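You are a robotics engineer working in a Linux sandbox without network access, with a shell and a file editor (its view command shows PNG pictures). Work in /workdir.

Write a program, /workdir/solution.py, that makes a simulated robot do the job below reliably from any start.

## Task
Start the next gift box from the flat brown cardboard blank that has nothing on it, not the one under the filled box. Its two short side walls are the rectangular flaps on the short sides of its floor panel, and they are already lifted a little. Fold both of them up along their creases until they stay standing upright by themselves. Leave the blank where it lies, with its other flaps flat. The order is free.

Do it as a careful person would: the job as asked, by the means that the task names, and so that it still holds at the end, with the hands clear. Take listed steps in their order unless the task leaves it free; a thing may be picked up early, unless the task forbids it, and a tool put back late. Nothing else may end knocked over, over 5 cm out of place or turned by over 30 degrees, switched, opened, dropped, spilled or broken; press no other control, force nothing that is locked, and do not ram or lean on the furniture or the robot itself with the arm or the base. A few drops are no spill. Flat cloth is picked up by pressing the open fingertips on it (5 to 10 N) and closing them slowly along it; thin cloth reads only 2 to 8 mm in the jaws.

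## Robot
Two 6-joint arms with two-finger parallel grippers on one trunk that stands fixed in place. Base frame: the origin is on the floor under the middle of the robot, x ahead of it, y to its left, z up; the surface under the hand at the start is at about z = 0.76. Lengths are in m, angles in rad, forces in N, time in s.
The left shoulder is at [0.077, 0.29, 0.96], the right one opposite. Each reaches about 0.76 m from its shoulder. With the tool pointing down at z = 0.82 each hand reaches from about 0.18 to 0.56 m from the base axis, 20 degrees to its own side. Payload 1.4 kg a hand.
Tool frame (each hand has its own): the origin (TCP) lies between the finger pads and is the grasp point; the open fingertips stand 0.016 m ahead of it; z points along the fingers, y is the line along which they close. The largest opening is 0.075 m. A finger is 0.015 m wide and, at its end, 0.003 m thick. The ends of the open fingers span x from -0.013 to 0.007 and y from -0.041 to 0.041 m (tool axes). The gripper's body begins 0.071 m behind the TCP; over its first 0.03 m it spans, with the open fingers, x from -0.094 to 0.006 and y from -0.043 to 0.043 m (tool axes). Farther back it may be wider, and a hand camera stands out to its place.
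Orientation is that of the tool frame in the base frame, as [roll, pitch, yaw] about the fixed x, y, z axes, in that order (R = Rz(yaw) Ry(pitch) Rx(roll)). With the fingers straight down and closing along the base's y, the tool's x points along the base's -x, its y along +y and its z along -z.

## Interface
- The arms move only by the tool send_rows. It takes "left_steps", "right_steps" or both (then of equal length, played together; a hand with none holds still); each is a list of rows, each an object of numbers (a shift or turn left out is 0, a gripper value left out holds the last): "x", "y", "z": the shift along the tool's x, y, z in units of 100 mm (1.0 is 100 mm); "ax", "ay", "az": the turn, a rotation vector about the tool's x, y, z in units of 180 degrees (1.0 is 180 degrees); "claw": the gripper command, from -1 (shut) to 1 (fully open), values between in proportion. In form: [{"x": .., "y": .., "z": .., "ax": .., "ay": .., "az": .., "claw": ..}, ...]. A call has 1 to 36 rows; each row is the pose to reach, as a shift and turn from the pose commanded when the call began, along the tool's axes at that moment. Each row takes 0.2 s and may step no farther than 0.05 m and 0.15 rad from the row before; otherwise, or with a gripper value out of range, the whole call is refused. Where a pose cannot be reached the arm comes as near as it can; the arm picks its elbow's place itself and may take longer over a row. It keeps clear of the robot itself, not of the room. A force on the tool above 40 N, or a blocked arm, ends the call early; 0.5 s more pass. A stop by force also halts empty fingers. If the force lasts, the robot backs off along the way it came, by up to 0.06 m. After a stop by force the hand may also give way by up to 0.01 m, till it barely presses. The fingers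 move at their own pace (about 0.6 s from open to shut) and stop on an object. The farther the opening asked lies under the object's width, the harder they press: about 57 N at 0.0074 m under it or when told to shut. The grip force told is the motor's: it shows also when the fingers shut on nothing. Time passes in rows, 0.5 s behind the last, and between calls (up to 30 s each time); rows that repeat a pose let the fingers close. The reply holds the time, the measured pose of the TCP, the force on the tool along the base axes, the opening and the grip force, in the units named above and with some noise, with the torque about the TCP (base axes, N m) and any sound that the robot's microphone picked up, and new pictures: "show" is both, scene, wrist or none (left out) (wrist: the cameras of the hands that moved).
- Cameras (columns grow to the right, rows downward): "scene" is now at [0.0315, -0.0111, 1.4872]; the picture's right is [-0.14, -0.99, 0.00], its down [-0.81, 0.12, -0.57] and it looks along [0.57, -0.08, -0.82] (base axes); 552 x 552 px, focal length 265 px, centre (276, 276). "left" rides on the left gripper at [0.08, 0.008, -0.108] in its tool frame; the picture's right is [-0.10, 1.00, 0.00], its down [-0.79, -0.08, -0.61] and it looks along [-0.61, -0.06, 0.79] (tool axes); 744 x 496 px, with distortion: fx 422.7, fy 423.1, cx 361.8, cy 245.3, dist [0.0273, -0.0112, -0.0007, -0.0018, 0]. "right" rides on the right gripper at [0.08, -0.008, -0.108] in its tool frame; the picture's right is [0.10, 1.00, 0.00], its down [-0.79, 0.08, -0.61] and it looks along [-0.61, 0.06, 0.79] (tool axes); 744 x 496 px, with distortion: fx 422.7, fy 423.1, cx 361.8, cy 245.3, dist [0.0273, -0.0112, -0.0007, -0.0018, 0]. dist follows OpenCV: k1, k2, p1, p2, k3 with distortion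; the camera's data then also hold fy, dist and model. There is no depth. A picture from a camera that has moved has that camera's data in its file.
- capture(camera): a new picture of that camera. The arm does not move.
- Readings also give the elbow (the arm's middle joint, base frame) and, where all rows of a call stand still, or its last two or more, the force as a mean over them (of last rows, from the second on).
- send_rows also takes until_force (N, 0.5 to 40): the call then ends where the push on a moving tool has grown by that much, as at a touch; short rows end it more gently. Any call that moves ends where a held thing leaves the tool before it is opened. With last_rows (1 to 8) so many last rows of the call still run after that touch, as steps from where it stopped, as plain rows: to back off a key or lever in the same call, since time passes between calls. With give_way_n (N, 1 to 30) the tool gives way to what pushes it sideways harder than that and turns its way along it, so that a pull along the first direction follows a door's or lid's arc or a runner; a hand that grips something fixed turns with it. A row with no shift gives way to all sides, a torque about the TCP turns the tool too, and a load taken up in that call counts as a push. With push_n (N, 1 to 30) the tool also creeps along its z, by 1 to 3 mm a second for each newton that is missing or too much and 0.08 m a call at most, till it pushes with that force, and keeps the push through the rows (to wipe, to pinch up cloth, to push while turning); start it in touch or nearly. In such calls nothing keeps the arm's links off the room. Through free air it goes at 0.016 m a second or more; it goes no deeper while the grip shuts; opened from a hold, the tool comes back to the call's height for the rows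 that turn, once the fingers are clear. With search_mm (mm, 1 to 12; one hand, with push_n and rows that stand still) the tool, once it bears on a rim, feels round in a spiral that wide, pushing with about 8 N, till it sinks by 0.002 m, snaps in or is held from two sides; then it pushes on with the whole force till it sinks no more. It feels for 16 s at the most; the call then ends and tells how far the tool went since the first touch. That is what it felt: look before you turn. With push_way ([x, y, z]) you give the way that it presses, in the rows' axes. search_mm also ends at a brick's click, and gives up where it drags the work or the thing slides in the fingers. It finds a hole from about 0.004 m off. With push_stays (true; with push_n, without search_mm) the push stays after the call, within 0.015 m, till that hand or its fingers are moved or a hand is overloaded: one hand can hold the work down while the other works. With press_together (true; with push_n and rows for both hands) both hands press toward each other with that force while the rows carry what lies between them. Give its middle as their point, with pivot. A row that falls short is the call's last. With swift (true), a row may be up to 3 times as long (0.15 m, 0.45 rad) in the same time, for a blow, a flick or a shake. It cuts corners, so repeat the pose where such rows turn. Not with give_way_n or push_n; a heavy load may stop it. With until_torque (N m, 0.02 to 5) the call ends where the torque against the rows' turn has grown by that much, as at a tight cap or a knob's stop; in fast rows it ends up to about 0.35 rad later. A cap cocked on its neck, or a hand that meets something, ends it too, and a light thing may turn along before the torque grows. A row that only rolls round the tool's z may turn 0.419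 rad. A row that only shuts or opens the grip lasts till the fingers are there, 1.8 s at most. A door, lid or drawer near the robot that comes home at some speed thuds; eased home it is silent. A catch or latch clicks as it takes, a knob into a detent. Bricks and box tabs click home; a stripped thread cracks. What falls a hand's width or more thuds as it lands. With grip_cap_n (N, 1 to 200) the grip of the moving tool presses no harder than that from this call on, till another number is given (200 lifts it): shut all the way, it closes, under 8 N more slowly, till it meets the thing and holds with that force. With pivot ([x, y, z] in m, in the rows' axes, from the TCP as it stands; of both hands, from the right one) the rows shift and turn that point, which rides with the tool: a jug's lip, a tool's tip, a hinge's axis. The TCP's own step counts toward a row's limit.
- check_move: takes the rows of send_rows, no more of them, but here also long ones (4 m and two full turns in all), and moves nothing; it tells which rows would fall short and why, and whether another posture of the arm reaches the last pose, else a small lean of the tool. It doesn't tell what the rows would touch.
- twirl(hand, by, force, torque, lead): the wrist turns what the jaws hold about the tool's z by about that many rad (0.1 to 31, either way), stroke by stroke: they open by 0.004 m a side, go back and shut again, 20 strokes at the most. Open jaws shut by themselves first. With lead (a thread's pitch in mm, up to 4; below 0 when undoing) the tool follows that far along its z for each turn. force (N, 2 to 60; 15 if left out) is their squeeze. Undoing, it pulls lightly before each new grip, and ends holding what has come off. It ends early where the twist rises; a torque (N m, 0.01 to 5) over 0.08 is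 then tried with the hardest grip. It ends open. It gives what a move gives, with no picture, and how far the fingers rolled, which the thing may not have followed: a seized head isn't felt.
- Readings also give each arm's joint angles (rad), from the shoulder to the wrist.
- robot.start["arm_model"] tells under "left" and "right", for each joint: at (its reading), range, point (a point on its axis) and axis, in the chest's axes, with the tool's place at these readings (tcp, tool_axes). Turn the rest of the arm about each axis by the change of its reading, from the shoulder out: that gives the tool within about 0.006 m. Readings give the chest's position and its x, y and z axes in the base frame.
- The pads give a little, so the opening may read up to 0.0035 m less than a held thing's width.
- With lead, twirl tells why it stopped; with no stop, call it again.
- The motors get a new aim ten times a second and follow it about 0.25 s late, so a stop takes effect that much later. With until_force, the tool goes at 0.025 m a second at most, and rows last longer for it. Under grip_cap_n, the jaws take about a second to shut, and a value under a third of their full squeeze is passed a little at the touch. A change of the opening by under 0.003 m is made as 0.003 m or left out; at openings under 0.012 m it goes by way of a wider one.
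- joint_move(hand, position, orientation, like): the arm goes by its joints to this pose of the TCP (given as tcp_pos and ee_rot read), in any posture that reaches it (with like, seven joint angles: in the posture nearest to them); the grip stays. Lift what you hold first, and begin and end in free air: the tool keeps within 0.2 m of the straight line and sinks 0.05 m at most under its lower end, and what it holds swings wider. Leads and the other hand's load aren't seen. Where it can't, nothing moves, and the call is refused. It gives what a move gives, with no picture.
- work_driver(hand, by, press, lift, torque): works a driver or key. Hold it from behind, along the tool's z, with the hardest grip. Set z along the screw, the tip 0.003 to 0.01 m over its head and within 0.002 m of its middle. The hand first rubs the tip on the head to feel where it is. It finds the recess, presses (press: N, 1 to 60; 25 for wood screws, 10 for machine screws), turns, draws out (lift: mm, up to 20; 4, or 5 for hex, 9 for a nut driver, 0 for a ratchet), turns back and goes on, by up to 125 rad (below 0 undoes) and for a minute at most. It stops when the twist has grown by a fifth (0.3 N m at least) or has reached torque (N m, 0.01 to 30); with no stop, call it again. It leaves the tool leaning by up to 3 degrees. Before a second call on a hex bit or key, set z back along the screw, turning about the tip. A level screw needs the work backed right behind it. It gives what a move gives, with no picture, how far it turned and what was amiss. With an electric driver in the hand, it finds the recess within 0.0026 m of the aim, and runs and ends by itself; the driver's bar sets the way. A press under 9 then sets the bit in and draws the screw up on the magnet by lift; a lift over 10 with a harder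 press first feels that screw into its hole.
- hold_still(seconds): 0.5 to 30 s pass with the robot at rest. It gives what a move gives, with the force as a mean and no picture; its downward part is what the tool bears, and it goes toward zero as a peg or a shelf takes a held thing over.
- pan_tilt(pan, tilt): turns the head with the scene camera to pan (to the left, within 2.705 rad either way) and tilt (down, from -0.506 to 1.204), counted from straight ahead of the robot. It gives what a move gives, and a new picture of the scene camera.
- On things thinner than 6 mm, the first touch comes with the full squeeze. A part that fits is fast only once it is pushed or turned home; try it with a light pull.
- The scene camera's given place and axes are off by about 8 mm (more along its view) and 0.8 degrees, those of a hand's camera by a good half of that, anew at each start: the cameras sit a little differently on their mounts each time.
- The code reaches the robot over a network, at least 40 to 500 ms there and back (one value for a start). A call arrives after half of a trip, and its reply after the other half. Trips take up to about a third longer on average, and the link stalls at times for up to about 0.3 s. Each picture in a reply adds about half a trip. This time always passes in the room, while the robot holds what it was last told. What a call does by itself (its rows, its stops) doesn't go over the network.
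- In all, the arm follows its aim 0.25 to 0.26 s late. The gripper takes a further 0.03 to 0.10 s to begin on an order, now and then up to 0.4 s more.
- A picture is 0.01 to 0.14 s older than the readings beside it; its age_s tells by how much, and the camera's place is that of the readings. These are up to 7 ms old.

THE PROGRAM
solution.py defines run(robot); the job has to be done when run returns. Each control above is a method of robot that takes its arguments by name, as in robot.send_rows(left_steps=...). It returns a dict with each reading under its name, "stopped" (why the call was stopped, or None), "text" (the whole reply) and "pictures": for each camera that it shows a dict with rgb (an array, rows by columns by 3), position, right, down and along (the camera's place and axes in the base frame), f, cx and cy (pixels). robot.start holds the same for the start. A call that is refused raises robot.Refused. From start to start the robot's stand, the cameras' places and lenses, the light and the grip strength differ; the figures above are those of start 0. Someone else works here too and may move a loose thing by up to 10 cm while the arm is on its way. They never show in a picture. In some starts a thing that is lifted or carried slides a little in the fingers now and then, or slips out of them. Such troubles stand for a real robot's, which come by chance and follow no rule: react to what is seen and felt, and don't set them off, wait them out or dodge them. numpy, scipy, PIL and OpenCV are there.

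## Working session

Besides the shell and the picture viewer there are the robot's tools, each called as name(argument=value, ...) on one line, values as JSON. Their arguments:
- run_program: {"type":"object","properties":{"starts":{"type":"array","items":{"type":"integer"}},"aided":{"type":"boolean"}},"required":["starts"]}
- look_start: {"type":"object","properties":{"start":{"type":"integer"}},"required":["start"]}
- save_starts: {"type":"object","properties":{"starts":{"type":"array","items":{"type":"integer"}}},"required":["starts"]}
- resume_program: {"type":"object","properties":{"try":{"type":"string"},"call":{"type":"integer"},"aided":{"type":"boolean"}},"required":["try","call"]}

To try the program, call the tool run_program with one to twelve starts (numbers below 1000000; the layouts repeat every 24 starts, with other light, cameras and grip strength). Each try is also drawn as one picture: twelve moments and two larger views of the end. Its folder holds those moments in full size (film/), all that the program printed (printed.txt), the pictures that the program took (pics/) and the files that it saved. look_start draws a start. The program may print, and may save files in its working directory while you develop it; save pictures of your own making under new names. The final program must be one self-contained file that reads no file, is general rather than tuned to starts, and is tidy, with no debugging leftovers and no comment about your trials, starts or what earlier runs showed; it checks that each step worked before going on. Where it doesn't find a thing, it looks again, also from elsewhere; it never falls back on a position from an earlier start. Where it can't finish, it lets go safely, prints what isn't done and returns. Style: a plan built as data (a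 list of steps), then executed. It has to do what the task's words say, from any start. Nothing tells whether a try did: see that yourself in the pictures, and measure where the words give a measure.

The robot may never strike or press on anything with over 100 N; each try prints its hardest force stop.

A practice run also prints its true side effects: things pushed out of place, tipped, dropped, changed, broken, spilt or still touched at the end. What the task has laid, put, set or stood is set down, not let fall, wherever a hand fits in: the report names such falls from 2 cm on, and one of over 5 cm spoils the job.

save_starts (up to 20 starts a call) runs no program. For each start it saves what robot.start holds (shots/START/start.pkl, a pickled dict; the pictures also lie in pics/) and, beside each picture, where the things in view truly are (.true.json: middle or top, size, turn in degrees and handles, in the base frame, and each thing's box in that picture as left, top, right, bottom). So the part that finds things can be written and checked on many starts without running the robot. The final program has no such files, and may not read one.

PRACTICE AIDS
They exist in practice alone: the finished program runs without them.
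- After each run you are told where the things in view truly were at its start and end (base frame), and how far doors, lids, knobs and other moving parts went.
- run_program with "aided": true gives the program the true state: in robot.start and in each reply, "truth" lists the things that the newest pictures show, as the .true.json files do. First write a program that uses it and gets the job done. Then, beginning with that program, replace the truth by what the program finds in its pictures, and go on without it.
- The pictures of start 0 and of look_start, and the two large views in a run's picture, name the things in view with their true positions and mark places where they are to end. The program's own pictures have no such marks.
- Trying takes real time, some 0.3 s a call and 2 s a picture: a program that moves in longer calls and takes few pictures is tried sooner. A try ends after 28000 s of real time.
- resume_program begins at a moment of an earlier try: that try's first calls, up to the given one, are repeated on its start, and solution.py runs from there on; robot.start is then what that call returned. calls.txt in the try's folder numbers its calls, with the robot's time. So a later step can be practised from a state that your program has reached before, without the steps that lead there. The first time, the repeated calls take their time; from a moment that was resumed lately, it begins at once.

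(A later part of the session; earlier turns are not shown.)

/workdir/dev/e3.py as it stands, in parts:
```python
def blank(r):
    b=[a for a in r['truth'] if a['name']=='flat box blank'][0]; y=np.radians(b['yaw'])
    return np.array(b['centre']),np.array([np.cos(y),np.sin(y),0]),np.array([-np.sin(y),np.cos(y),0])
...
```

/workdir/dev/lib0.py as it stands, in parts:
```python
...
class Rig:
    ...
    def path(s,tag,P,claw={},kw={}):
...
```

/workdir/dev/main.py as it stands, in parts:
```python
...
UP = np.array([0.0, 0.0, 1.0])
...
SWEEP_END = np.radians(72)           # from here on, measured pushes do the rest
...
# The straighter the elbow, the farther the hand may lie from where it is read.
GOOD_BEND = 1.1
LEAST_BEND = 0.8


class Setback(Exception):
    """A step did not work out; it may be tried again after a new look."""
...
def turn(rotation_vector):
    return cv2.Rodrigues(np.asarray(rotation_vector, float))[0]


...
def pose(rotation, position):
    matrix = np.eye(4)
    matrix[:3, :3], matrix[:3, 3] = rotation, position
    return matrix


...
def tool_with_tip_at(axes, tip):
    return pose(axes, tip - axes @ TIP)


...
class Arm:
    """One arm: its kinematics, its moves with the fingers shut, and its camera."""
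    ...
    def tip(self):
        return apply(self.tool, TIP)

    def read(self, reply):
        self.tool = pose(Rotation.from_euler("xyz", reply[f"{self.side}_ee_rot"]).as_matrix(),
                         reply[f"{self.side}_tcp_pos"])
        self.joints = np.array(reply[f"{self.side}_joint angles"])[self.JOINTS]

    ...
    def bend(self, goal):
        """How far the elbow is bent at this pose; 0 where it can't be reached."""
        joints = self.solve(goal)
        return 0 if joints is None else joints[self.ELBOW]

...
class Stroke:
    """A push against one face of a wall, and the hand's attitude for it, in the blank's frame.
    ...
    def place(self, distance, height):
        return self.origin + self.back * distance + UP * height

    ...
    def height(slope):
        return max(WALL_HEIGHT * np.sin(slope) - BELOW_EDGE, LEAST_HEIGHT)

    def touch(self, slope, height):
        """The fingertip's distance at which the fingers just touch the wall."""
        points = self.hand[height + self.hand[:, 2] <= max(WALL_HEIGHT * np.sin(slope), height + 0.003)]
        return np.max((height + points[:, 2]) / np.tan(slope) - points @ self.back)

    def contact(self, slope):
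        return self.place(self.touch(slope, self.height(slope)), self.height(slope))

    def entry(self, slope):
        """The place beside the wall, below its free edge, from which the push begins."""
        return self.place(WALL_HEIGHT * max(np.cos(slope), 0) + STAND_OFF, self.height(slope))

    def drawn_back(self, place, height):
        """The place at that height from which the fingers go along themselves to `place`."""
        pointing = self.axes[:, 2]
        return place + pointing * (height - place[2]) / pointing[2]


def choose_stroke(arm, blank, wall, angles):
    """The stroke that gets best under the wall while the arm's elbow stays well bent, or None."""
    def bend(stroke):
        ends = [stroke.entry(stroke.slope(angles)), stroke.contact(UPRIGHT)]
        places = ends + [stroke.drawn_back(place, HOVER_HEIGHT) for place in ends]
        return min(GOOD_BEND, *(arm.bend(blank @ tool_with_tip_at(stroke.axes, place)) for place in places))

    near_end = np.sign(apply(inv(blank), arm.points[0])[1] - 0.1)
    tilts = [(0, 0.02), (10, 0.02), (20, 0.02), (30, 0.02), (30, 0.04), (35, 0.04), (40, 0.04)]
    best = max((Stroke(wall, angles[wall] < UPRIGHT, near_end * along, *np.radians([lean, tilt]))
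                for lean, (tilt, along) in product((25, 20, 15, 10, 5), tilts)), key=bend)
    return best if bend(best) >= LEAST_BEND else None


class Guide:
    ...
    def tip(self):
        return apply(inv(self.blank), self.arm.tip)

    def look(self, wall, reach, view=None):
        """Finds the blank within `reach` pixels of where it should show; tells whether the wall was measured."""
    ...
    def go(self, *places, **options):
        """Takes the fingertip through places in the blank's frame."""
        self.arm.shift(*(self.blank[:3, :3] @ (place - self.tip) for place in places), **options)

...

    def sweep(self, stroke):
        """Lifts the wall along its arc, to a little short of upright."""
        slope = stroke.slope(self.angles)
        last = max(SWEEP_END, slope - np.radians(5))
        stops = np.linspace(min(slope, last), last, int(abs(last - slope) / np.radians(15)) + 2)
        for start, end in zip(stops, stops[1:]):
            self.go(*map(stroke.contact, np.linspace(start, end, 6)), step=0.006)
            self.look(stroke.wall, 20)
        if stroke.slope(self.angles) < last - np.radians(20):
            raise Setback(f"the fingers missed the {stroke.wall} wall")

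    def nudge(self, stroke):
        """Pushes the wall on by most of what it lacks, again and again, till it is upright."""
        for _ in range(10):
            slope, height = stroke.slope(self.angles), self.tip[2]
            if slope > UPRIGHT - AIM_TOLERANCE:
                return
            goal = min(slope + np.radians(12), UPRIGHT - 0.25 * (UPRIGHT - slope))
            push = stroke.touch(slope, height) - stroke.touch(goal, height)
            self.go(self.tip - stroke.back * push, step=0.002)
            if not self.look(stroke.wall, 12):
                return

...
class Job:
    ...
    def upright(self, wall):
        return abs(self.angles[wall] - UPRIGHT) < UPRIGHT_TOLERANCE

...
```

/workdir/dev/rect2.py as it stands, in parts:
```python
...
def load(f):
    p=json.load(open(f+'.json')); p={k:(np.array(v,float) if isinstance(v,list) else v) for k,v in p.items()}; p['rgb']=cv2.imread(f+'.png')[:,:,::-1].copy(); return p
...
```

```bash
cd /workdir && cp dev/main.py solution.py && sed -n 335,468p dev/main.py
```

```text
    for reach in reaches:
        chosen, normals, found, good = match_edges(view, *state(x), reach)
        scale = max(reach / 4, 0.8)
        for _ in range(3):
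            error = misfit(x)
            slope = np.column_stack([(misfit(x + 1e-5 * axis) - error) / 1e-5 for axis in np.eye(8)])
            weight = good / (1 + (error / scale) ** 2) ** 2 / (10 * scale ** 2)
            covariance = inv(slope.T @ (slope * weight[:, None]) + np.diag(slack ** -2))
            x = x - covariance @ (slope.T @ (weight * error) + x / slack ** 2)
    hit, edge = good & (np.abs(misfit(x)) < 2), ~IS_CREASE[chosen]
    doubts = dict(zip(WALL_SIGN, np.sqrt(np.diag(covariance)[6:])))
    return Fit(*state(x), doubts, hit.sum(), hit[edge].sum() / max(edge.sum(), 1))


def scan_angles(view, camera, angles, walls):
    """For each of the walls, the angle at which its picture agrees best with the view."""
    evidence = (2 * view.card - 1) * view.known
    angles = dict(angles)
    for wall in walls:
        trials = np.radians(np.arange(0, 121, 3))
        scores = np.array([np.vdot(evidence, view.render(camera, {**angles, wall: trial})) for trial in trials])
        angles[wall] = trials[np.argmax(scores - 100 * np.abs(trials - angles[wall]))]
    return angles


def fit_model(view, camera, angles, walls, slack, reach):
    """Fits the model from a rough camera pose, with the given walls' angles sought anew."""
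    reaches = [r for r in (reach, reach, 30, 20, 12, 8, 4, 3) if r <= reach]
    swing = 1.5 * reach / view.lens[0, 0]
    fits = []
    for right, down in [(0, 0), (0, 1), (0, -1), (1, 0), (-1, 0), (1, 1), (1, -1), (-1, 1), (-1, -1)]:
        swung = camera @ pose(turn([-down * swing, right * swing, 0]), np.zeros(3))
        for start in (angles, scan_angles(view, swung, angles, walls)):
            rough = fit_edges(view, swung, start, slack, reaches)
            start = scan_angles(view, rough.camera, start, walls)
            fits.append(fit_edges(view, rough.camera, start, slack, [12, 8, 4, 3]))
        best = max(fits, key=lambda fit: fit.hits * fit.share)
        if best.sound:
            break
    return best


def mount_from_fingertip(view, mount):
    """The camera's pose on the hand, corrected by where the shut fingertip shows against the card."""
    half = 45
    column, row = np.round(view.project(mount, TIP)).astype(int)
    patch = view.card[row - half:row + half, column - half:column + half]
    dark = cv2.morphologyEx((patch < 0.5).astype(np.uint8), cv2.MORPH_OPEN, np.ones((5, 5)))
    labels = cv2.connectedComponents(dark)[1]
    finger = labels == np.bincount(labels[-1], weights=dark[-1]).argmax()
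    rows, columns = np.nonzero(finger & (dark > 0))
    if not rows.size or rows.min() < 3 or not 5 <= (rows == rows.min() + 6).sum() <= 24:
        return None
    seen = [columns[rows < rows.min() + 4].mean() + column - half, rows.min() - 0.5 + row - half, 1]
    expected = apply(inv(mount), TIP)
    ray = unit(inv(view.lens) @ seen)
    return shifted(mount, mount[:3, :3] @ (expected - ray * norm(expected)))


# ---------------------------------------------------------------------- arms

class Arm:
    """One arm: its kinematics, its moves with the fingers shut, and its camera."""

    JOINTS = [0, 1, 3, 4, 5, 6]
    ELBOW = 2

    def __init__(self, robot, side):
        self.robot, self.side = robot, side
        model = robot.start["arm_model"][side]
        chest = pose(Rotation.from_matrix(np.transpose(robot.start["chest axes"])).as_matrix(),
                     robot.start["chest position"])
        self.model_joints = np.array(model["at"])[self.JOINTS]
        self.limits = np.array(model["range"])[self.JOINTS].T
        self.limits[0, self.ELBOW] = 0.2
        self.points = apply(chest, model["point"])[self.JOINTS]
        self.axes = np.array([chest[:3, :3] @ unit(model["axis"][joint]) for joint in self.JOINTS])
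        self.model_tool = chest @ pose(Rotation.from_matrix(np.transpose(model["tool_axes"])).as_matrix(),
                                       model["tcp"])
        self.read(robot.start)
        self.aim = self.tool    # the pose last commanded, from which rows count
        self.given_mount = inv(self.tool) @ camera_pose(robot.start["pictures"][side])
        self.true_mount = None

    @property
    def mount(self):
        return self.given_mount if self.true_mount is None else self.true_mount

    @property
    def tip(self):
        return apply(self.tool, TIP)

    def read(self, reply):
        self.tool = pose(Rotation.from_euler("xyz", reply[f"{self.side}_ee_rot"]).as_matrix(),
                         reply[f"{self.side}_tcp_pos"])
        self.joints = np.array(reply[f"{self.side}_joint angles"])[self.JOINTS]

    def forward(self, joints):
        """The tool's pose at these joint angles, and a point and the direction of each joint's axis."""
        moved, points, axes = np.eye(4), [], []
        for point, axis, change in zip(self.points, self.axes, joints - self.model_joints):
            points.append(apply(moved, point))
            axes.append(moved[:3, :3] @ axis)
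            rotation = turn(axis * change)
            moved = moved @ pose(rotation, point - rotation @ point)
        return moved @ self.model_tool, np.array(points), np.array(axes)

    def solve(self, goal, margin=0.08):
        """Joint angles that reach the pose and keep a margin to their ends, or None."""
        joints = self.joints
        for _ in range(40):
            tool, points, axes = self.forward(joints)
            error = np.r_[goal[:3, 3] - tool[:3, 3], 0.2 * turn_vector(goal[:3, :3] @ tool[:3, :3].T)]
            if norm(error) < 2e-4:
                return joints
            slope = np.vstack([np.cross(axes, tool[:3, 3] - points).T, 0.2 * axes.T])
            step = np.linalg.solve(slope.T @ slope + 1e-5 * np.eye(6), slope.T @ error)
            joints = np.clip(joints + step * min(1, 0.4 / np.abs(step).max()),
                             self.limits[0] + margin, self.limits[1] - margin)
        return None

    def bend(self, goal):
        """How far the elbow is bent at this pose; 0 where it can't be reached."""
        joints = self.solve(goal)
        return 0 if joints is None else joints[self.ELBOW]

    def pose_facing(self, target):
        """A pose over the table from which the camera sees the fingertip in front of the target."""
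        heading = unit((target - self.points[0]) * [1, 1, 0])
        for tilt in np.radians([0, 10, 20, 30]):
            axes = tool_axes(np.tan(tilt) * heading - UP, heading)
            ray = axes @ (TIP - self.mount[:3, 3])
            goal = tool_with_tip_at(axes, target + ray * SURVEY_HEIGHT / ray[2])
            if self.bend(goal) >= GOOD_BEND:
```

```bash
cd /workdir && ls runs && python dev/contact.py 010
```

```text
003_start0
004_start0
005_start0
006_start0
008_start0
009_start1
009_start16
009_start2
009_start22
009_start3
009_start9
010_start1
010_start22
010_start3
010_start6
010_start9
011_start1
s/010_start1
   stroke right right out=True along=-0.04 lean=25 tilt=35
      ang= 30.0 d= 92.7 z= 43.4 overlap=-13.1 gap= 10.7 lagz= -3.8 slide= 0.0 elb=74
      ang= 30.0 d= 74.5 z= 12.6 overlap= 17.8 gap= 25.3 lagz= -4.4 slide= 0.0 elb=74
      ang= 33.8 d= 45.8 z= 12.5 overlap= 21.3 gap= -0.5 lagz=  6.6 slide= 0.0 elb=81
      ang= 55.5 d= 31.4 z= 34.0 overlap= 16.0 gap= -1.0 lagz=  5.5 slide= 1.4 elb=82
      ang= 70.3 d= 18.0 z= 40.3 overlap= 16.8 gap= -0.6 lagz=  5.9 slide= 1.4 elb=85
      ang= 81.0 d=  9.2 z= 40.9 overlap= 19.1 gap= -0.3 lagz=  5.9 slide= 1.4 elb=87
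      ang= 87.1 d=  4.4 z= 40.5 overlap= 20.1 gap= -0.6 lagz=  6.1 slide= 1.4 elb=87
      ang= 88.9 d=  3.2 z= 40.8 overlap= 19.9 gap= -0.5 lagz=  6.2 slide= 1.4 elb=88
      ang= 90.4 d=  2.2 z= 40.8 overlap= 19.9 gap= -0.5 lagz=  6.1 slide= 1.4 elb=88
   stroke left left out=True along=-0.02 lean=25 tilt=0
      ang= 29.8 d= 87.8 z= 46.3 overlap=-16.1 gap=  2.0 lagz= -3.0 slide= 0.0 elb=152
      ang= 29.8 d= 75.5 z= 12.7 overlap= 17.5 gap= 27.5 lagz= -2.3 slide= 0.0 elb=153
      ang= 34.4 d= 48.7 z= 17.7 overlap= 16.6 gap=  1.6 lagz=  3.7 slide= 1.4 elb=146
      ang= 57.6 d= 31.8 z= 34.7 overlap= 16.6 gap=  1.7 lagz=  3.5 slide= 4.2 elb=140
      ang= 76.2 d= 13.8 z= 44.8 overlap= 14.1 gap= -0.2 lagz= -0.7 slide= 4.2 elb=137
      ang= 86.3 d=  6.0 z= 44.7 overlap= 15.9 gap=  0.3 lagz= -0.4 slide= 4.2 elb=135
      ang= 90.3 d=  3.1 z= 45.7 overlap= 15.0 gap=  0.6 lagz= -1.3 slide= 4.2 elb=134
/010_start22
   stroke right right out=True along=-0.04 lean=25 tilt=40
      ang= 30.0 d= 90.9 z= 45.2 overlap=-14.9 gap=  6.0 lagz= -5.7 slide= 0.0 elb=71
      ang= 30.0 d= 74.4 z= 12.8 overlap= 17.5 gap= 26.1 lagz= -5.0 slide= 0.0 elb=70
      ang= 35.7 d= 44.5 z= 12.4 overlap= 23.0 gap= -0.9 lagz=  6.2 slide= 1.4 elb=78
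      ang= 56.3 d= 31.9 z= 35.0 overlap= 15.5 gap= -0.0 lagz=  5.3 slide= 1.4 elb=80
      ang= 71.3 d= 17.2 z= 39.5 overlap= 18.0 gap= -0.2 lagz=  6.6 slide= 1.4 elb=83
      ang= 82.5 d=  8.2 z= 39.8 overlap= 20.4 gap= -0.1 lagz=  6.2 slide= 1.4 elb=85
      ang= 88.2 d=  4.1 z= 39.8 overlap= 20.9 gap= -0.1 lagz=  6.1 slide= 2.2 elb=86
      ang= 90.3 d=  2.6 z= 40.5 overlap= 20.2 gap= -0.2 lagz=  5.2 slide= 2.2 elb=86
   stroke left left out=True along=-0.02 lean=25 tilt=0
      ang= 29.9 d= 93.4 z= 43.6 overlap=-13.3 gap= 12.7 lagz=  0.5 slide= 0.0 elb=140
      ang= 29.9 d= 75.0 z= 13.6 overlap= 16.7 gap= 25.7 lagz= -0.3 slide= 0.0 elb=139
      ang= 35.4 d= 52.7 z= 20.2 overlap= 15.0 gap=  6.2 lagz=  3.9 slide=10.0 elb=130
      ang= 63.5 d= 31.2 z= 41.3 overlap= 13.0 gap=  5.4 lagz= -3.3 slide=17.0 elb=124
      ang= 76.7 d= 17.3 z= 40.3 overlap= 18.8 gap=  4.8 lagz= -3.0 slide=17.0 elb=121
      ang= 84.9 d= 10.7 z= 39.5 overlap= 21.0 gap=  4.3 lagz= -2.3 slide=17.0 elb=119
      ang= 89.4 d=  8.3 z= 39.4 overlap= 21.3 gap=  5.2 lagz= -2.3 slide=17.0 elb=118
s/010_start3
   stroke right right out=True along=-0.04 lean=15 tilt=40
      ang= 30.0 d= 86.4 z= 43.3 overlap=-12.9 gap=  5.3 lagz= -2.3 slide= 0.0 elb=69
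      ang= 30.0 d= 76.0 z= 14.5 overlap= 15.8 gap= 22.5 lagz= -3.7 slide= 0.0 elb=67
      ang= 35.5 d= 49.8 z= 13.4 overlap= 21.8 gap= -0.8 lagz=  6.4 slide= 3.6 elb=75
      ang= 51.8 d= 39.6 z= 33.7 overlap= 14.0 gap=  0.5 lagz=  7.4 slide= 7.8 elb=79
      ang= 72.6 d= 20.0 z= 41.5 overlap= 16.4 gap=  0.6 lagz=  6.7 slide= 8.5 elb=83
      ang= 85.2 d=  7.0 z= 41.5 overlap= 19.0 gap=  0.4 lagz=  6.7 slide= 8.5 elb=86
      ang= 86.0 d=  6.4 z= 41.6 overlap= 19.0 gap=  0.4 lagz=  6.5 slide= 8.5 elb=87
      ang= 89.2 d=  4.2 z= 41.1 overlap= 19.6 gap=  0.6 lagz=  7.2 slide= 9.2 elb=87
   stroke left left out=True along=-0.02 lean=25 tilt=0
      ang= 29.9 d= 90.4 z= 46.7 overlap=-16.4 gap=  4.3 lagz= -2.0 slide= 0.0 elb=133
      ang= 29.9 d= 76.5 z= 10.8 overlap= 19.5 gap= 29.1 lagz=  0.5 slide= 0.0 elb=133
      ang= 37.5 d= 46.4 z= 21.1 overlap= 15.9 gap=  2.2 lagz=  3.7 slide= 5.0 elb=123
      ang= 58.0 d= 31.3 z= 37.2 overlap= 14.3 gap=  0.7 lagz=  0.9 slide= 7.1 elb=118
      ang= 74.1 d= 14.5 z= 42.1 overlap= 16.3 gap= -0.6 lagz= -0.8 slide= 7.1 elb=114
      ang= 85.5 d=  5.1 z= 43.4 overlap= 17.1 gap= -1.1 lagz= -2.0 slide= 7.1 elb=112
      ang= 88.9 d=  2.2 z= 43.5 overlap= 17.2 gap= -1.4 lagz= -1.7 slide= 7.1 elb=111
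      ang= 88.9 d=  2.5 z= 42.3 overlap= 18.4 gap= -1.1 lagz= -1.1 slide= 7.1 elb=111
      ang= 90.2 d=  1.2 z= 42.4 overlap= 18.3 gap= -1.4 lagz= -1.0 slide= 7.1 elb=111
s/010_start6
   stroke right right out=True along=-0.04 lean=15 tilt=40
      ang= 30.0 d= 85.4 z= 42.6 overlap=-12.3 gap=  5.5 lagz= -4.6 slide= 0.0 elb=71
      ang= 30.0 d= 75.6 z= 13.6 overlap= 16.8 gap= 23.6 lagz= -5.1 slide= 0.0 elb=68
      ang= 37.3 d= 47.3 z= 10.8 overlap= 26.0 gap= -2.5 lagz=  7.3 slide= 2.2 elb=75
      ang= 55.0 d= 35.3 z= 35.0 overlap= 14.7 gap= -0.6 lagz=  6.7 slide= 4.2 elb=78
      ang= 72.3 d= 19.1 z= 40.5 overlap= 17.3 gap= -0.6 lagz=  6.6 slide= 4.2 elb=81
      ang= 83.8 d=  7.1 z= 39.9 overlap= 20.4 gap= -0.8 lagz=  7.1 slide= 4.2 elb=84
      ang= 88.9 d=  3.5 z= 39.9 overlap= 20.8 gap= -0.3 lagz=  6.8 slide= 4.2 elb=85
      ang= 89.1 d=  3.4 z= 40.0 overlap= 20.7 gap= -0.3 lagz=  6.7 slide= 4.2 elb=85
   stroke left left out=True along=-0.02 lean=25 tilt=0
      ang= 29.8 d= 92.6 z= 44.9 overlap=-14.7 gap=  9.3 lagz=  0.6 slide= 0.0 elb=130
      ang= 29.8 d= 73.3 z= 14.8 overlap= 15.4 gap= 24.7 lagz= -0.9 slide= 0.0 elb=128
      ang= 37.7 d= 48.5 z= 21.0 overlap= 16.1 gap=  2.7 lagz=  2.2 slide= 7.8 elb=120
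      ang= 61.0 d= 30.6 z= 38.8 overlap= 14.3 gap=  2.8 lagz= -2.0 slide=10.6 elb=114
      ang= 74.9 d= 16.3 z= 40.9 overlap= 17.7 gap=  2.2 lagz= -2.6 slide=10.6 elb=111
      ang= 86.1 d=  7.2 z= 40.6 overlap= 20.0 gap=  1.6 lagz= -2.1 slide=10.6 elb=108
      ang= 89.5 d=  4.8 z= 40.0 overlap= 20.7 gap=  1.7 lagz= -1.5 slide=10.6 elb=107
s/010_start9
   stroke right right out=True along=-0.04 lean=25 tilt=35
      ang= 30.0 d= 88.5 z= 45.2 overlap=-14.9 gap=  3.4 lagz= -6.3 slide= 0.0 elb=76
      ang= 30.0 d= 74.1 z= 12.6 overlap= 17.8 gap= 24.9 lagz= -4.7 slide= 0.0 elb=76
      ang= 36.9 d= 44.7 z= 14.2 overlap= 22.2 gap= -0.3 lagz=  5.3 slide= 1.4 elb=82
      ang= 57.3 d= 31.5 z= 36.0 overlap= 15.1 gap=  0.0 lagz=  4.2 slide= 1.4 elb=84
      ang= 72.7 d= 16.4 z= 39.9 overlap= 18.1 gap=  0.6 lagz=  5.2 slide= 1.4 elb=86
      ang= 83.9 d=  6.9 z= 39.9 overlap= 20.5 gap= -0.4 lagz=  5.5 slide= 1.4 elb=88
      ang= 88.4 d=  3.7 z= 40.5 overlap= 20.2 gap= -0.4 lagz=  4.5 slide= 1.4 elb=88
      ang= 90.5 d=  2.3 z= 40.4 overlap= 20.3 gap= -0.3 lagz=  4.8 slide= 1.4 elb=89
   stroke left left out=True along=-0.02 lean=25 tilt=0
      ang= 29.9 d= 87.5 z= 46.8 overlap=-16.5 gap=  1.2 lagz= -2.0 slide= 0.0 elb=150
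      ang= 29.9 d= 76.8 z= 12.6 overlap= 17.7 gap= 29.2 lagz= -1.3 slide= 0.0 elb=150
      ang= 37.2 d= 49.4 z= 19.5 overlap= 17.2 gap=  4.7 lagz=  3.8 slide= 5.7 elb=143
      ang= 58.0 d= 33.6 z= 34.8 overlap= 16.7 gap=  3.9 lagz=  3.5 slide= 9.2 elb=138
      ang= 82.6 d= 12.8 z= 45.6 overlap= 14.6 gap=  4.0 lagz= -1.2 slide= 9.2 elb=133
      ang= 89.4 d=  8.1 z= 45.9 overlap= 14.8 gap=  4.9 lagz= -1.4 slide= 9.2 elb=133
```

View /workdir/start0/pics/000_scene.png

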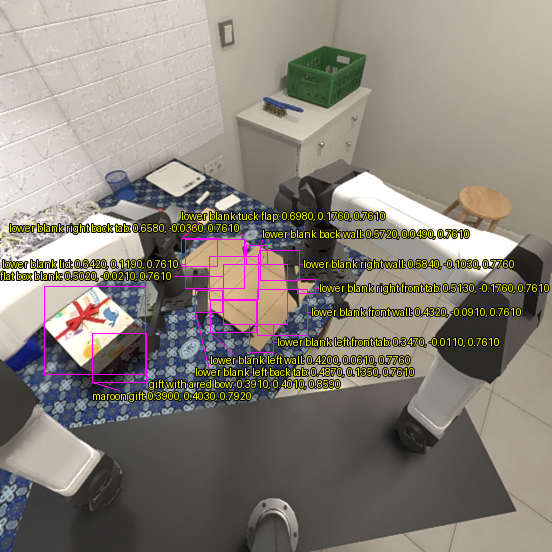

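```bash
cd /workdir && ls runs/010_start22 runs/010_start22/film; cat runs/010_start22/printed.txt | cut -c1-260; grep -n "CAMERA_CORNER\|def clearance" -A8 dev/main_v1.py | head -60
```

```text
runs/010_start22:
calls.txt
film
film.png
log.pkl
pics
printed.txt
solution.py

runs/010_start22/film:
00_0s.png
01_10s.png
02_19s.png
03_31s.png
04_37s.png
05_47s.png
06_53s.png
07_66s.png
08_73s.png
09_85s.png
10_91s.png
11_95s.png
  #0 t=10 l+r hits=545 1.00 ang=[28.  26.3] sd=[2.1 7.5] d=7mm/0.5 TRUE L=30.0 R=30.0 [0.467, 0.014] -45.0
  mount [-5.7 -4.2 -2.9]
  #1 t=15 r hits=467 1.00 ang=[30.8 29.8] sd=[1.6 1.6] d=10mm/4.8 TRUE L=30.0 R=30.0 [0.467, 0.014] -45.0 tip=[  28.1 -138.1  169.3] lag=[ 0.1 -1.  -1.8] elb=77 skew=4.8
  stroke right right out=True along=-0.04 lean=25 tilt=40 entry=[163.7 -40.   13.2]
  #2 t=19 r hits=345 0.99 ang=[29.4 29.4] sd=[0.9 0.5] d=18mm/4.5 TRUE L=30.0 R=30.0 [0.467, 0.014] -45.0 tip=[ 196.2 -109.3  110.9] lag=[-0.3 -0.2 -3.1] elb=69 skew=4.0
  #3 t=21 r hits=278 0.99 ang=[30.1 29.2] sd=[0.8 0.4] d=2mm/0.5 TRUE L=30.0 R=30.0 [0.467, 0.014] -45.0 tip=[179.9 -67.8  45.2] lag=[ 0.4  0.6 -5.7] elb=71 skew=3.8
  #4 t=25 r hits=195 0.99 ang=[28.9 30. ] sd=[2.3 0.5] d=2mm/0.5 TRUE L=30.0 R=30.0 [0.467, 0.014] -45.0 tip=[163.4 -42.3  12.8] lag=[ 1.4  1.  -5. ] elb=70 skew=3.7
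  #5 t=28 r hits=193 1.00 ang=[30.1 35.7] sd=[1.1 0.7] d=3mm/0.4 TRUE L=30.0 R=35.7 [0.466, 0.015] -45.0 tip=[133.5 -41.1  12.4] lag=[1.1 1.2 6.2] elb=78 skew=3.8
  #6 t=31 r hits=248 0.99 ang=[29.5 55.9] sd=[0.7 0.7] d=2mm/0.3 TRUE L=30.0 R=56.3 [0.466, 0.015] -45.0 tip=[120.9 -40.3  35. ] lag=[1.1 1.6 5.3] elb=80 skew=4.0
  #7 t=34 r hits=259 0.99 ang=[29.4 70.6] sd=[0.6 0.9] d=1mm/0.2 TRUE L=29.9 R=71.3 [0.466, 0.015] -45.0 tip=[106.2 -40.6  39.5] lag=[0.9 0.8 6.6] elb=83 skew=4.0
  #8 t=36 r hits=276 0.98 ang=[29.2 82. ] sd=[0.6 0.7] d=1mm/0.1 TRUE L=29.9 R=82.5 [0.466, 0.015] -45.0 tip=[ 97.2 -41.9  39.8] lag=[0.7 1.6 6.2] elb=85 skew=3.9
  #9 t=39 r hits=279 0.98 ang=[29.2 87.5] sd=[0.6 0.7] d=0mm/0.1 TRUE L=29.9 R=88.2 [0.465, 0.015] -45.0 tip=[ 93.1 -42.3  39.8] lag=[1.1 1.8 6.1] elb=86 skew=3.9
  #10 t=40 r hits=284 0.98 ang=[29.2 89.7] sd=[0.6 0.7] d=0mm/0.0 TRUE L=29.9 R=90.3 [0.465, 0.015] -45.0 tip=[ 91.6 -42.2  40.5] lag=[1.  1.7 5.2] elb=86 skew=3.9
  #11 t=47 r hits=438 0.97 ang=[30.2 88.9] sd=[1.6 0.6] d=10mm/3.3 TRUE L=29.9 R=90.4 [0.465, 0.015] -45.0 tip=[  40.1 -130.5  168.1] lag=[ 0.7 -0.3  5.9] elb=71 skew=5.0
  mount [ 9.8 -0.6  6.3]
  #12 t=56 l hits=561 1.00 ang=[29.6 85.2] sd=[0.4 6.1] d=23mm/3.1 TRUE L=29.9 R=90.4 [0.465, 0.015] -45.0 tip=[-162.5   12.8  181.2] lag=[-1.5 -1.1 -0.9] elb=78 skew=3.1
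  stroke left left out=True along=-0.02 lean=25 tilt=0 entry=[-163.8  -20.    13. ]
  #13 t=61 l hits=403 0.99 ang=[29.4 88.1] sd=[0.4 1.4] d=22mm/3.6 TRUE L=29.9 R=90.4 [0.465, 0.015] -45.0 tip=[-208.3  -31.6  100.2] lag=[-1.   0.2  0.6] elb=140 skew=3.3
  #14 t=64 l hits=341 0.99 ang=[29.4 86. ] sd=[0.3 3.8] d=2mm/0.3 TRUE L=29.9 R=90.4 [0.465, 0.015] -45.0 tip=[-182.4  -18.3   43.6] lag=[ 2.4 -2.1  0.5] elb=140 skew=3.2
  #15 t=66 l hits=283 0.96 ang=[29.7 88.9] sd=[ 0.3 11.5] d=1mm/0.0 TRUE L=29.9 R=90.4 [0.465, 0.015] -45.0 tip=[-164.   -19.3   13.6] lag=[ 2.4 -1.8 -0.3] elb=139 skew=3.2
  #16 t=70 l hits=273 0.96 ang=[35.  87.4] sd=[0.3 2.4] d=12mm/1.0 TRUE L=35.4 R=90.4 [0.473, 0.009] -44.0 tip=[-141.7  -16.8   20.2] lag=[ 3.  -3.1  3.9] elb=130 skew=3.6
  #17 t=73 l hits=279 0.99 ang=[62.9 87.9] sd=[0.5 1.3] d=9mm/1.1 TRUE L=63.5 R=90.4 [0.478, 0.004] -43.0 tip=[-120.2  -16.    41.3] lag=[-1.4 -0.2 -3.3] elb=124 skew=4.3
  #18 t=76 l hits=282 0.97 ang=[76.2 87.9] sd=[0.6 1.4] d=1mm/0.2 TRUE L=76.7 R=90.4 [0.478, 0.004] -43.0 tip=[-106.3  -20.8   40.3] lag=[-0.5 -0.3 -3. ] elb=121 skew=4.3
  #19 t=78 l hits=284 0.97 ang=[84.4 88.1] sd=[0.6 1.2] d=0mm/0.1 TRUE L=84.9 R=90.4 [0.478, 0.004] -43.0 tip=[-99.7 -20.8  39.5] lag=[ 0.3 -1.  -2.3] elb=119 skew=4.4
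  #20 t=80 l hits=285 0.97 ang=[88.6 88.3] sd=[0.7 1.2] d=1mm/0.1 TRUE L=89.4 R=90.4 [0.478, 0.004] -43.0 tip=[-97.3 -20.5  39.4] lag=[ 0.1 -1.5 -2.3] elb=118 skew=4.4
  #21 t=89 l hits=566 0.99 ang=[88.  88.9] sd=[ 0.5 11.5] d=22mm/3.6 TRUE L=89.4 R=90.4 [0.478, 0.004] -43.0 tip=[-163.     8.3  182.7] lag=[ 0.4 -0.6 -2.4] elb=72 skew=4.3
  #22 t=95 l+r hits=473 0.97 ang=[86.3 91.4] sd=[1.7 1.9] d=19mm/1.4 TRUE L=89.4 R=90.4 [0.478, 0.004] -43.0
Both side walls stand upright.
55:CAMERA_CORNER = np.array([0.105, 0.0, -0.1])
56-
57-TRAVEL_HEIGHT = 0.10    # the fingertip's height over the table between pushes
58-SURVEY_HEIGHT = 0.17
59-BELOW_EDGE = 0.017      # the fingertip's depth below the wall's free edge
60-LEAST_HEIGHT = 0.008
61-STAND_OFF = 0.022       # the finger's distance from the wall while it goes down or up
62-
63-
--
530:    def clearance(self):
531-        """How high the hand's body and camera are over the fingertip."""
532:        return min(self.hand[3:, :, 2].min(), (self.axes @ (CAMERA_CORNER - TIP))[2])
533-
534-    def place(self, distance, height):
535-        return self.origin + self.back * distance + UP * height
536-
537-    def touch(self, slope, height):
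538-        """The fingertip's distance at which the fingers just touch the wall."""
539-        points = np.linspace(self.hand[:-1], self.hand[1:], 12).reshape(-1, 3)
540-        below_edge = height + points[:, 2] <= max(WALL_HEIGHT * np.sin(slope), height + 0.003)
```

```bash
cd /workdir && cp dev/main.py dev/main_v2.py && cat > dev/t.py <<'EOF'
import sys, pickle; sys.path.insert(0,'/workdir/dev')
import numpy as np, main as M
from itertools import product
np.set_printoptions(precision=2, suppress=True, linewidth=200)
st=pickle.load(open('shots/0/start.pkl','rb'))
class R: start=st
arms={s:M.Arm(R,s) for s in('left','right')}
print(np.degrees(arms['left'].limits))
cam=np.array([[0.105,y,-0.1] for y in(-0.025,0.025)])
for lean in (40,35,30,25):
    print(lean,[(t,round(min(((cam-M.TIP)@M.Stroke('left',True,-0.02,*np.radians([lean,t])).axes.T)[:,2])*1e3), round(M.Stroke('left',True,-0.02,*np.radians([lean,t])).hand.reshape(12,6,4,3)[:,3:,:,2].min()*1e3)) for t in (0,10,20,30,35,40)])
for c in [(0.502,-0.021),(0.467,0.014),(0.431,0.05)]:
    B=M.pose(M.turn(M.UP*np.radians(-45)),[*c,M.TABLE_Z])
    for w in('left','right'):
        arm=arms[w]; print(c,w)
        for lean in (40,35,30,25,20,15):
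            row=[]
            for tilt,along in [(0, 0.02), (10, 0.02), (20, 0.02), (30, 0.02), (30, 0.04), (35, 0.04), (40, 0.04)]:
                s=M.Stroke(w,True,-along,*np.radians([lean,tilt]))
                ends=[s.entry(np.radians(30)),s.contact(M.UPRIGHT)]; pl=ends+[s.drawn_back(p,M.HOVER_HEIGHT) for p in ends]
                b=np.degrees([arm.bend(B@M.tool_with_tip_at(s.axes,p)) for p in pl]); row.append(f'{b.min():3.0f}-{b.max():3.0f}')
            print('   ',lean,row)
EOF
python dev/t.py
```

```text
[[-148.    -88.     11.46  -88.      2.   -118.  ]
 [ 173.    118.    175.     88.    178.    118.  ]]
40 [(0, 73, 26), (10, 62, 25), (20, 49, 23), (30, 35, 21), (35, 26, 19), (40, 18, 16)]
35 [(0, 81, 33), (10, 68, 32), (20, 54, 30), (30, 37, 27), (35, 28, 24), (40, 18, 22)]
30 [(0, 88, 39), (10, 74, 39), (20, 58, 36), (30, 39, 32), (35, 29, 30), (40, 18, 27)]
25 [(0, 95, 46), (10, 79, 45), (20, 61, 42), (30, 41, 38), (35, 30, 35), (40, 19, 32)]
(0.502, -0.021) left
    40 ['126-152', '129-157', '131-159', '132-158', '132-157', '132-154', '  0-150']
    35 ['121-145', '124-149', '126-152', '127-150', '127-149', '127-146', '  0-145']
    30 ['115-138', '119-142', '121-144', '121-143', '121-141', '121-140', '  0-139']
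    25 ['109-130', '113-135', '115-136', '115-136', '115-136', '113-135', '  0-133']
    20 ['103-124', '106-127', '108-130', '108-130', '107-130', '105-129', '  0-128']
    15 [' 94-118', ' 98-122', ' 99-124', ' 99-124', ' 98-124', ' 96-123', '  0-122']
(0.502, -0.021) right
    40 ['  0-  0', '  0-  0', '  0-  0', '  0-  0', '  0-  0', '  0-  0', '  0- 45']
    35 ['  0-  0', '  0-  0', '  0-  0', '  0-  0', '  0-  0', '  0- 43', '  0- 58']
    30 ['  0-  0', '  0-  0', '  0-  0', '  0-  0', '  0- 41', '  0- 56', '  0- 67']
    25 ['  0-  0', '  0-  0', '  0-  0', '  0- 41', '  0- 53', '  0- 64', ' 44- 75']
    20 ['  0-  0', '  0-  0', '  0-  0', '  0- 51', '  0- 61', ' 44- 72', ' 59- 83']
    15 ['  0-  0', '  0-  0', '  0-  0', ' 26- 61', ' 43- 68', ' 57- 80', ' 68- 90']
(0.467, 0.014) left
    40 ['138-158', '141-163', '143-166', '144-165', '145-163', '  0-162', '  0-161']
    35 ['133-152', '136-157', '139-159', '139-158', '139-158', '  0-157', '  0-156']
    30 ['128-146', '131-151', '133-153', '134-153', '134-153', '  0-152', '  0-151']
    25 ['122-141', '126-145', '128-147', '128-148', '127-148', '  0-147', '  0-145']
    20 ['115-136', '119-139', '121-142', '120-142', '119-142', '117-141', '  0-140']
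    15 ['108-130', '111-134', '113-136', '112-137', '111-136', '109-136', '  0-134']
(0.467, 0.014) right
    40 ['  0-  0', '  0-  0', '  0-  0', '  0-  0', '  0- 40', '  0- 55', '  0- 67']
    35 ['  0-  0', '  0-  0', '  0-  0', '  0- 41', '  0- 53', '  0- 65', '  0- 75']
    30 ['  0-  0', '  0-  0', '  0-  0', '  0- 52', '  0- 62', ' 32- 72', ' 54- 81']
    25 ['  0-  0', '  0-  0', '  0- 23', '  0- 60', ' 32- 69', ' 54- 78', ' 68- 88']
    20 ['  0-  0', '  0-  0', '  0- 39', ' 43- 67', ' 53- 75', ' 67- 85', ' 76- 95']
    15 ['  0-  0', '  0-  0', '  0- 48', ' 55- 74', ' 64- 81', ' 74- 91', ' 82-100']
(0.431, 0.05) left
    40 ['149-163', '152-168', '  0-169', '  0-168', '  0-159', '  0-157', '  0-155']
    35 ['144-160', '148-164', '150-168', '151-170', '151-170', '  0-169', '  0-168']
    30 ['139-155', '143-160', '145-163', '146-165', '144-165', '  0-164', '  0-162']
    25 ['133-151', '137-156', '139-159', '139-160', '137-159', '  0-158', '  0-157']
    20 ['126-146', '130-151', '132-153', '132-154', '130-154', '  0-153', '  0-151']
    15 ['120-141', '123-146', '125-148', '124-149', '123-148', '  0-148', '  0-146']
(0.431, 0.05) right
    40 ['  0-  0', '  0-  0', '  0-  0', '  0- 52', '  0- 62', '  0- 72', ' 41- 81']
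    35 ['  0-  0', '  0-  0', '  0- 28', '  0- 61', '  0- 70', ' 45- 79', ' 62- 87']
    30 ['  0-  0', '  0-  0', '  0- 42', ' 32- 68', ' 46- 75', ' 62- 84', ' 75- 94']
    25 ['  0-  0', '  0-  0', '  0- 50', ' 52- 73', ' 61- 80', ' 74- 90', ' 84-100']
    20 ['  0-  0', '  0-  0', '  0- 56', ' 64- 79', ' 71- 85', ' 81- 95', ' 89-105']
    15 ['  0-  0', '  0- 22', ' 39- 61', ' 70- 84', ' 77- 90', ' 86-100', ' 93-109']
```

```bash
cd /workdir && python - <<'EOF'
p='dev/main.py'; s=open(p).read()
s=s.replace("""        self.limits[0, self.ELBOW] = 0.2
""","""        self.limits[:, self.ELBOW] = ELBOW_RANGE
""")
s=s.replace("""GOOD_BEND = 1.1
LEAST_BEND = 0.8
""","""GOOD_BEND = 1.1
LEAST_BEND = 0.8
ELBOW_RANGE = (0.2, 2.85)   # folded farther, the hand comes near the trunk
""")
s=s.replace("product((25, 20, 15, 10, 5), tilts)","product(range(35, 0, -5), tilts)")
old=s[s.index("    def sweep(self, stroke):"):s.index("    def nudge(self, stroke):")]
new='''    def sweep(self, stroke):
        """Lifts the wall along its arc, to a little short of upright.

        A finger that pushes in without rising would shove the whole blank. So it takes up the
        joints' slack before it touches, and keeps to the gap at which it is seen to touch.
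        """
        slope, gap = stroke.slope(self.angles), FIRST_GAP
        last = max(SWEEP_END, slope)
        self.go(stroke.contact(slope, gap) + UP * JOINT_SLACK, step=0.006)
        stops = np.linspace(slope, last, int(np.ceil((last - slope) / np.radians(15))) + 1)
        for start, end in zip(stops, stops[1:]):
            self.go(*(stroke.contact(part, gap) for part in np.linspace(start, end, 6)[1:]), step=0.006)
            self.look(stroke.wall, 20)
            gap = np.clip(stroke.gap(stroke.slope(self.angles), self.tip), -0.002, 0.006)
        if stroke.slope(self.angles) < last - np.radians(20):
            raise Setback(f"the fingers missed the {stroke.wall} wall")

'''
s=s.replace(old,new)
s=s.replace('''    def contact(self, slope):
        return self.place(self.touch(slope, self.height(slope)), self.height(slope))
''','''    def gap(self, slope, tip):
        return (tip - self.origin) @ self.back - self.touch(slope, tip[2])

    def contact(self, slope, gap=0):
        return self.place(self.touch(slope, self.height(slope)) + gap, self.height(slope))
''')
s=s.replace('''STAND_OFF = 0.022       # the finger's distance from the wall while it goes down or up
''','''STAND_OFF = 0.022       # the finger's distance from the wall while it goes down
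FIRST_GAP = 0.004       # and when it begins to rise
JOINT_SLACK = 0.004     # so much of a rise is lost in the joints after a way down
''')
open(p,'w').write(s)
EOF
cat dev/main.py dev/tail.py > solution.py; python -c "import ast;ast.parse(open('/workdir/solution.py').read())"
```

```text
(no output)
```

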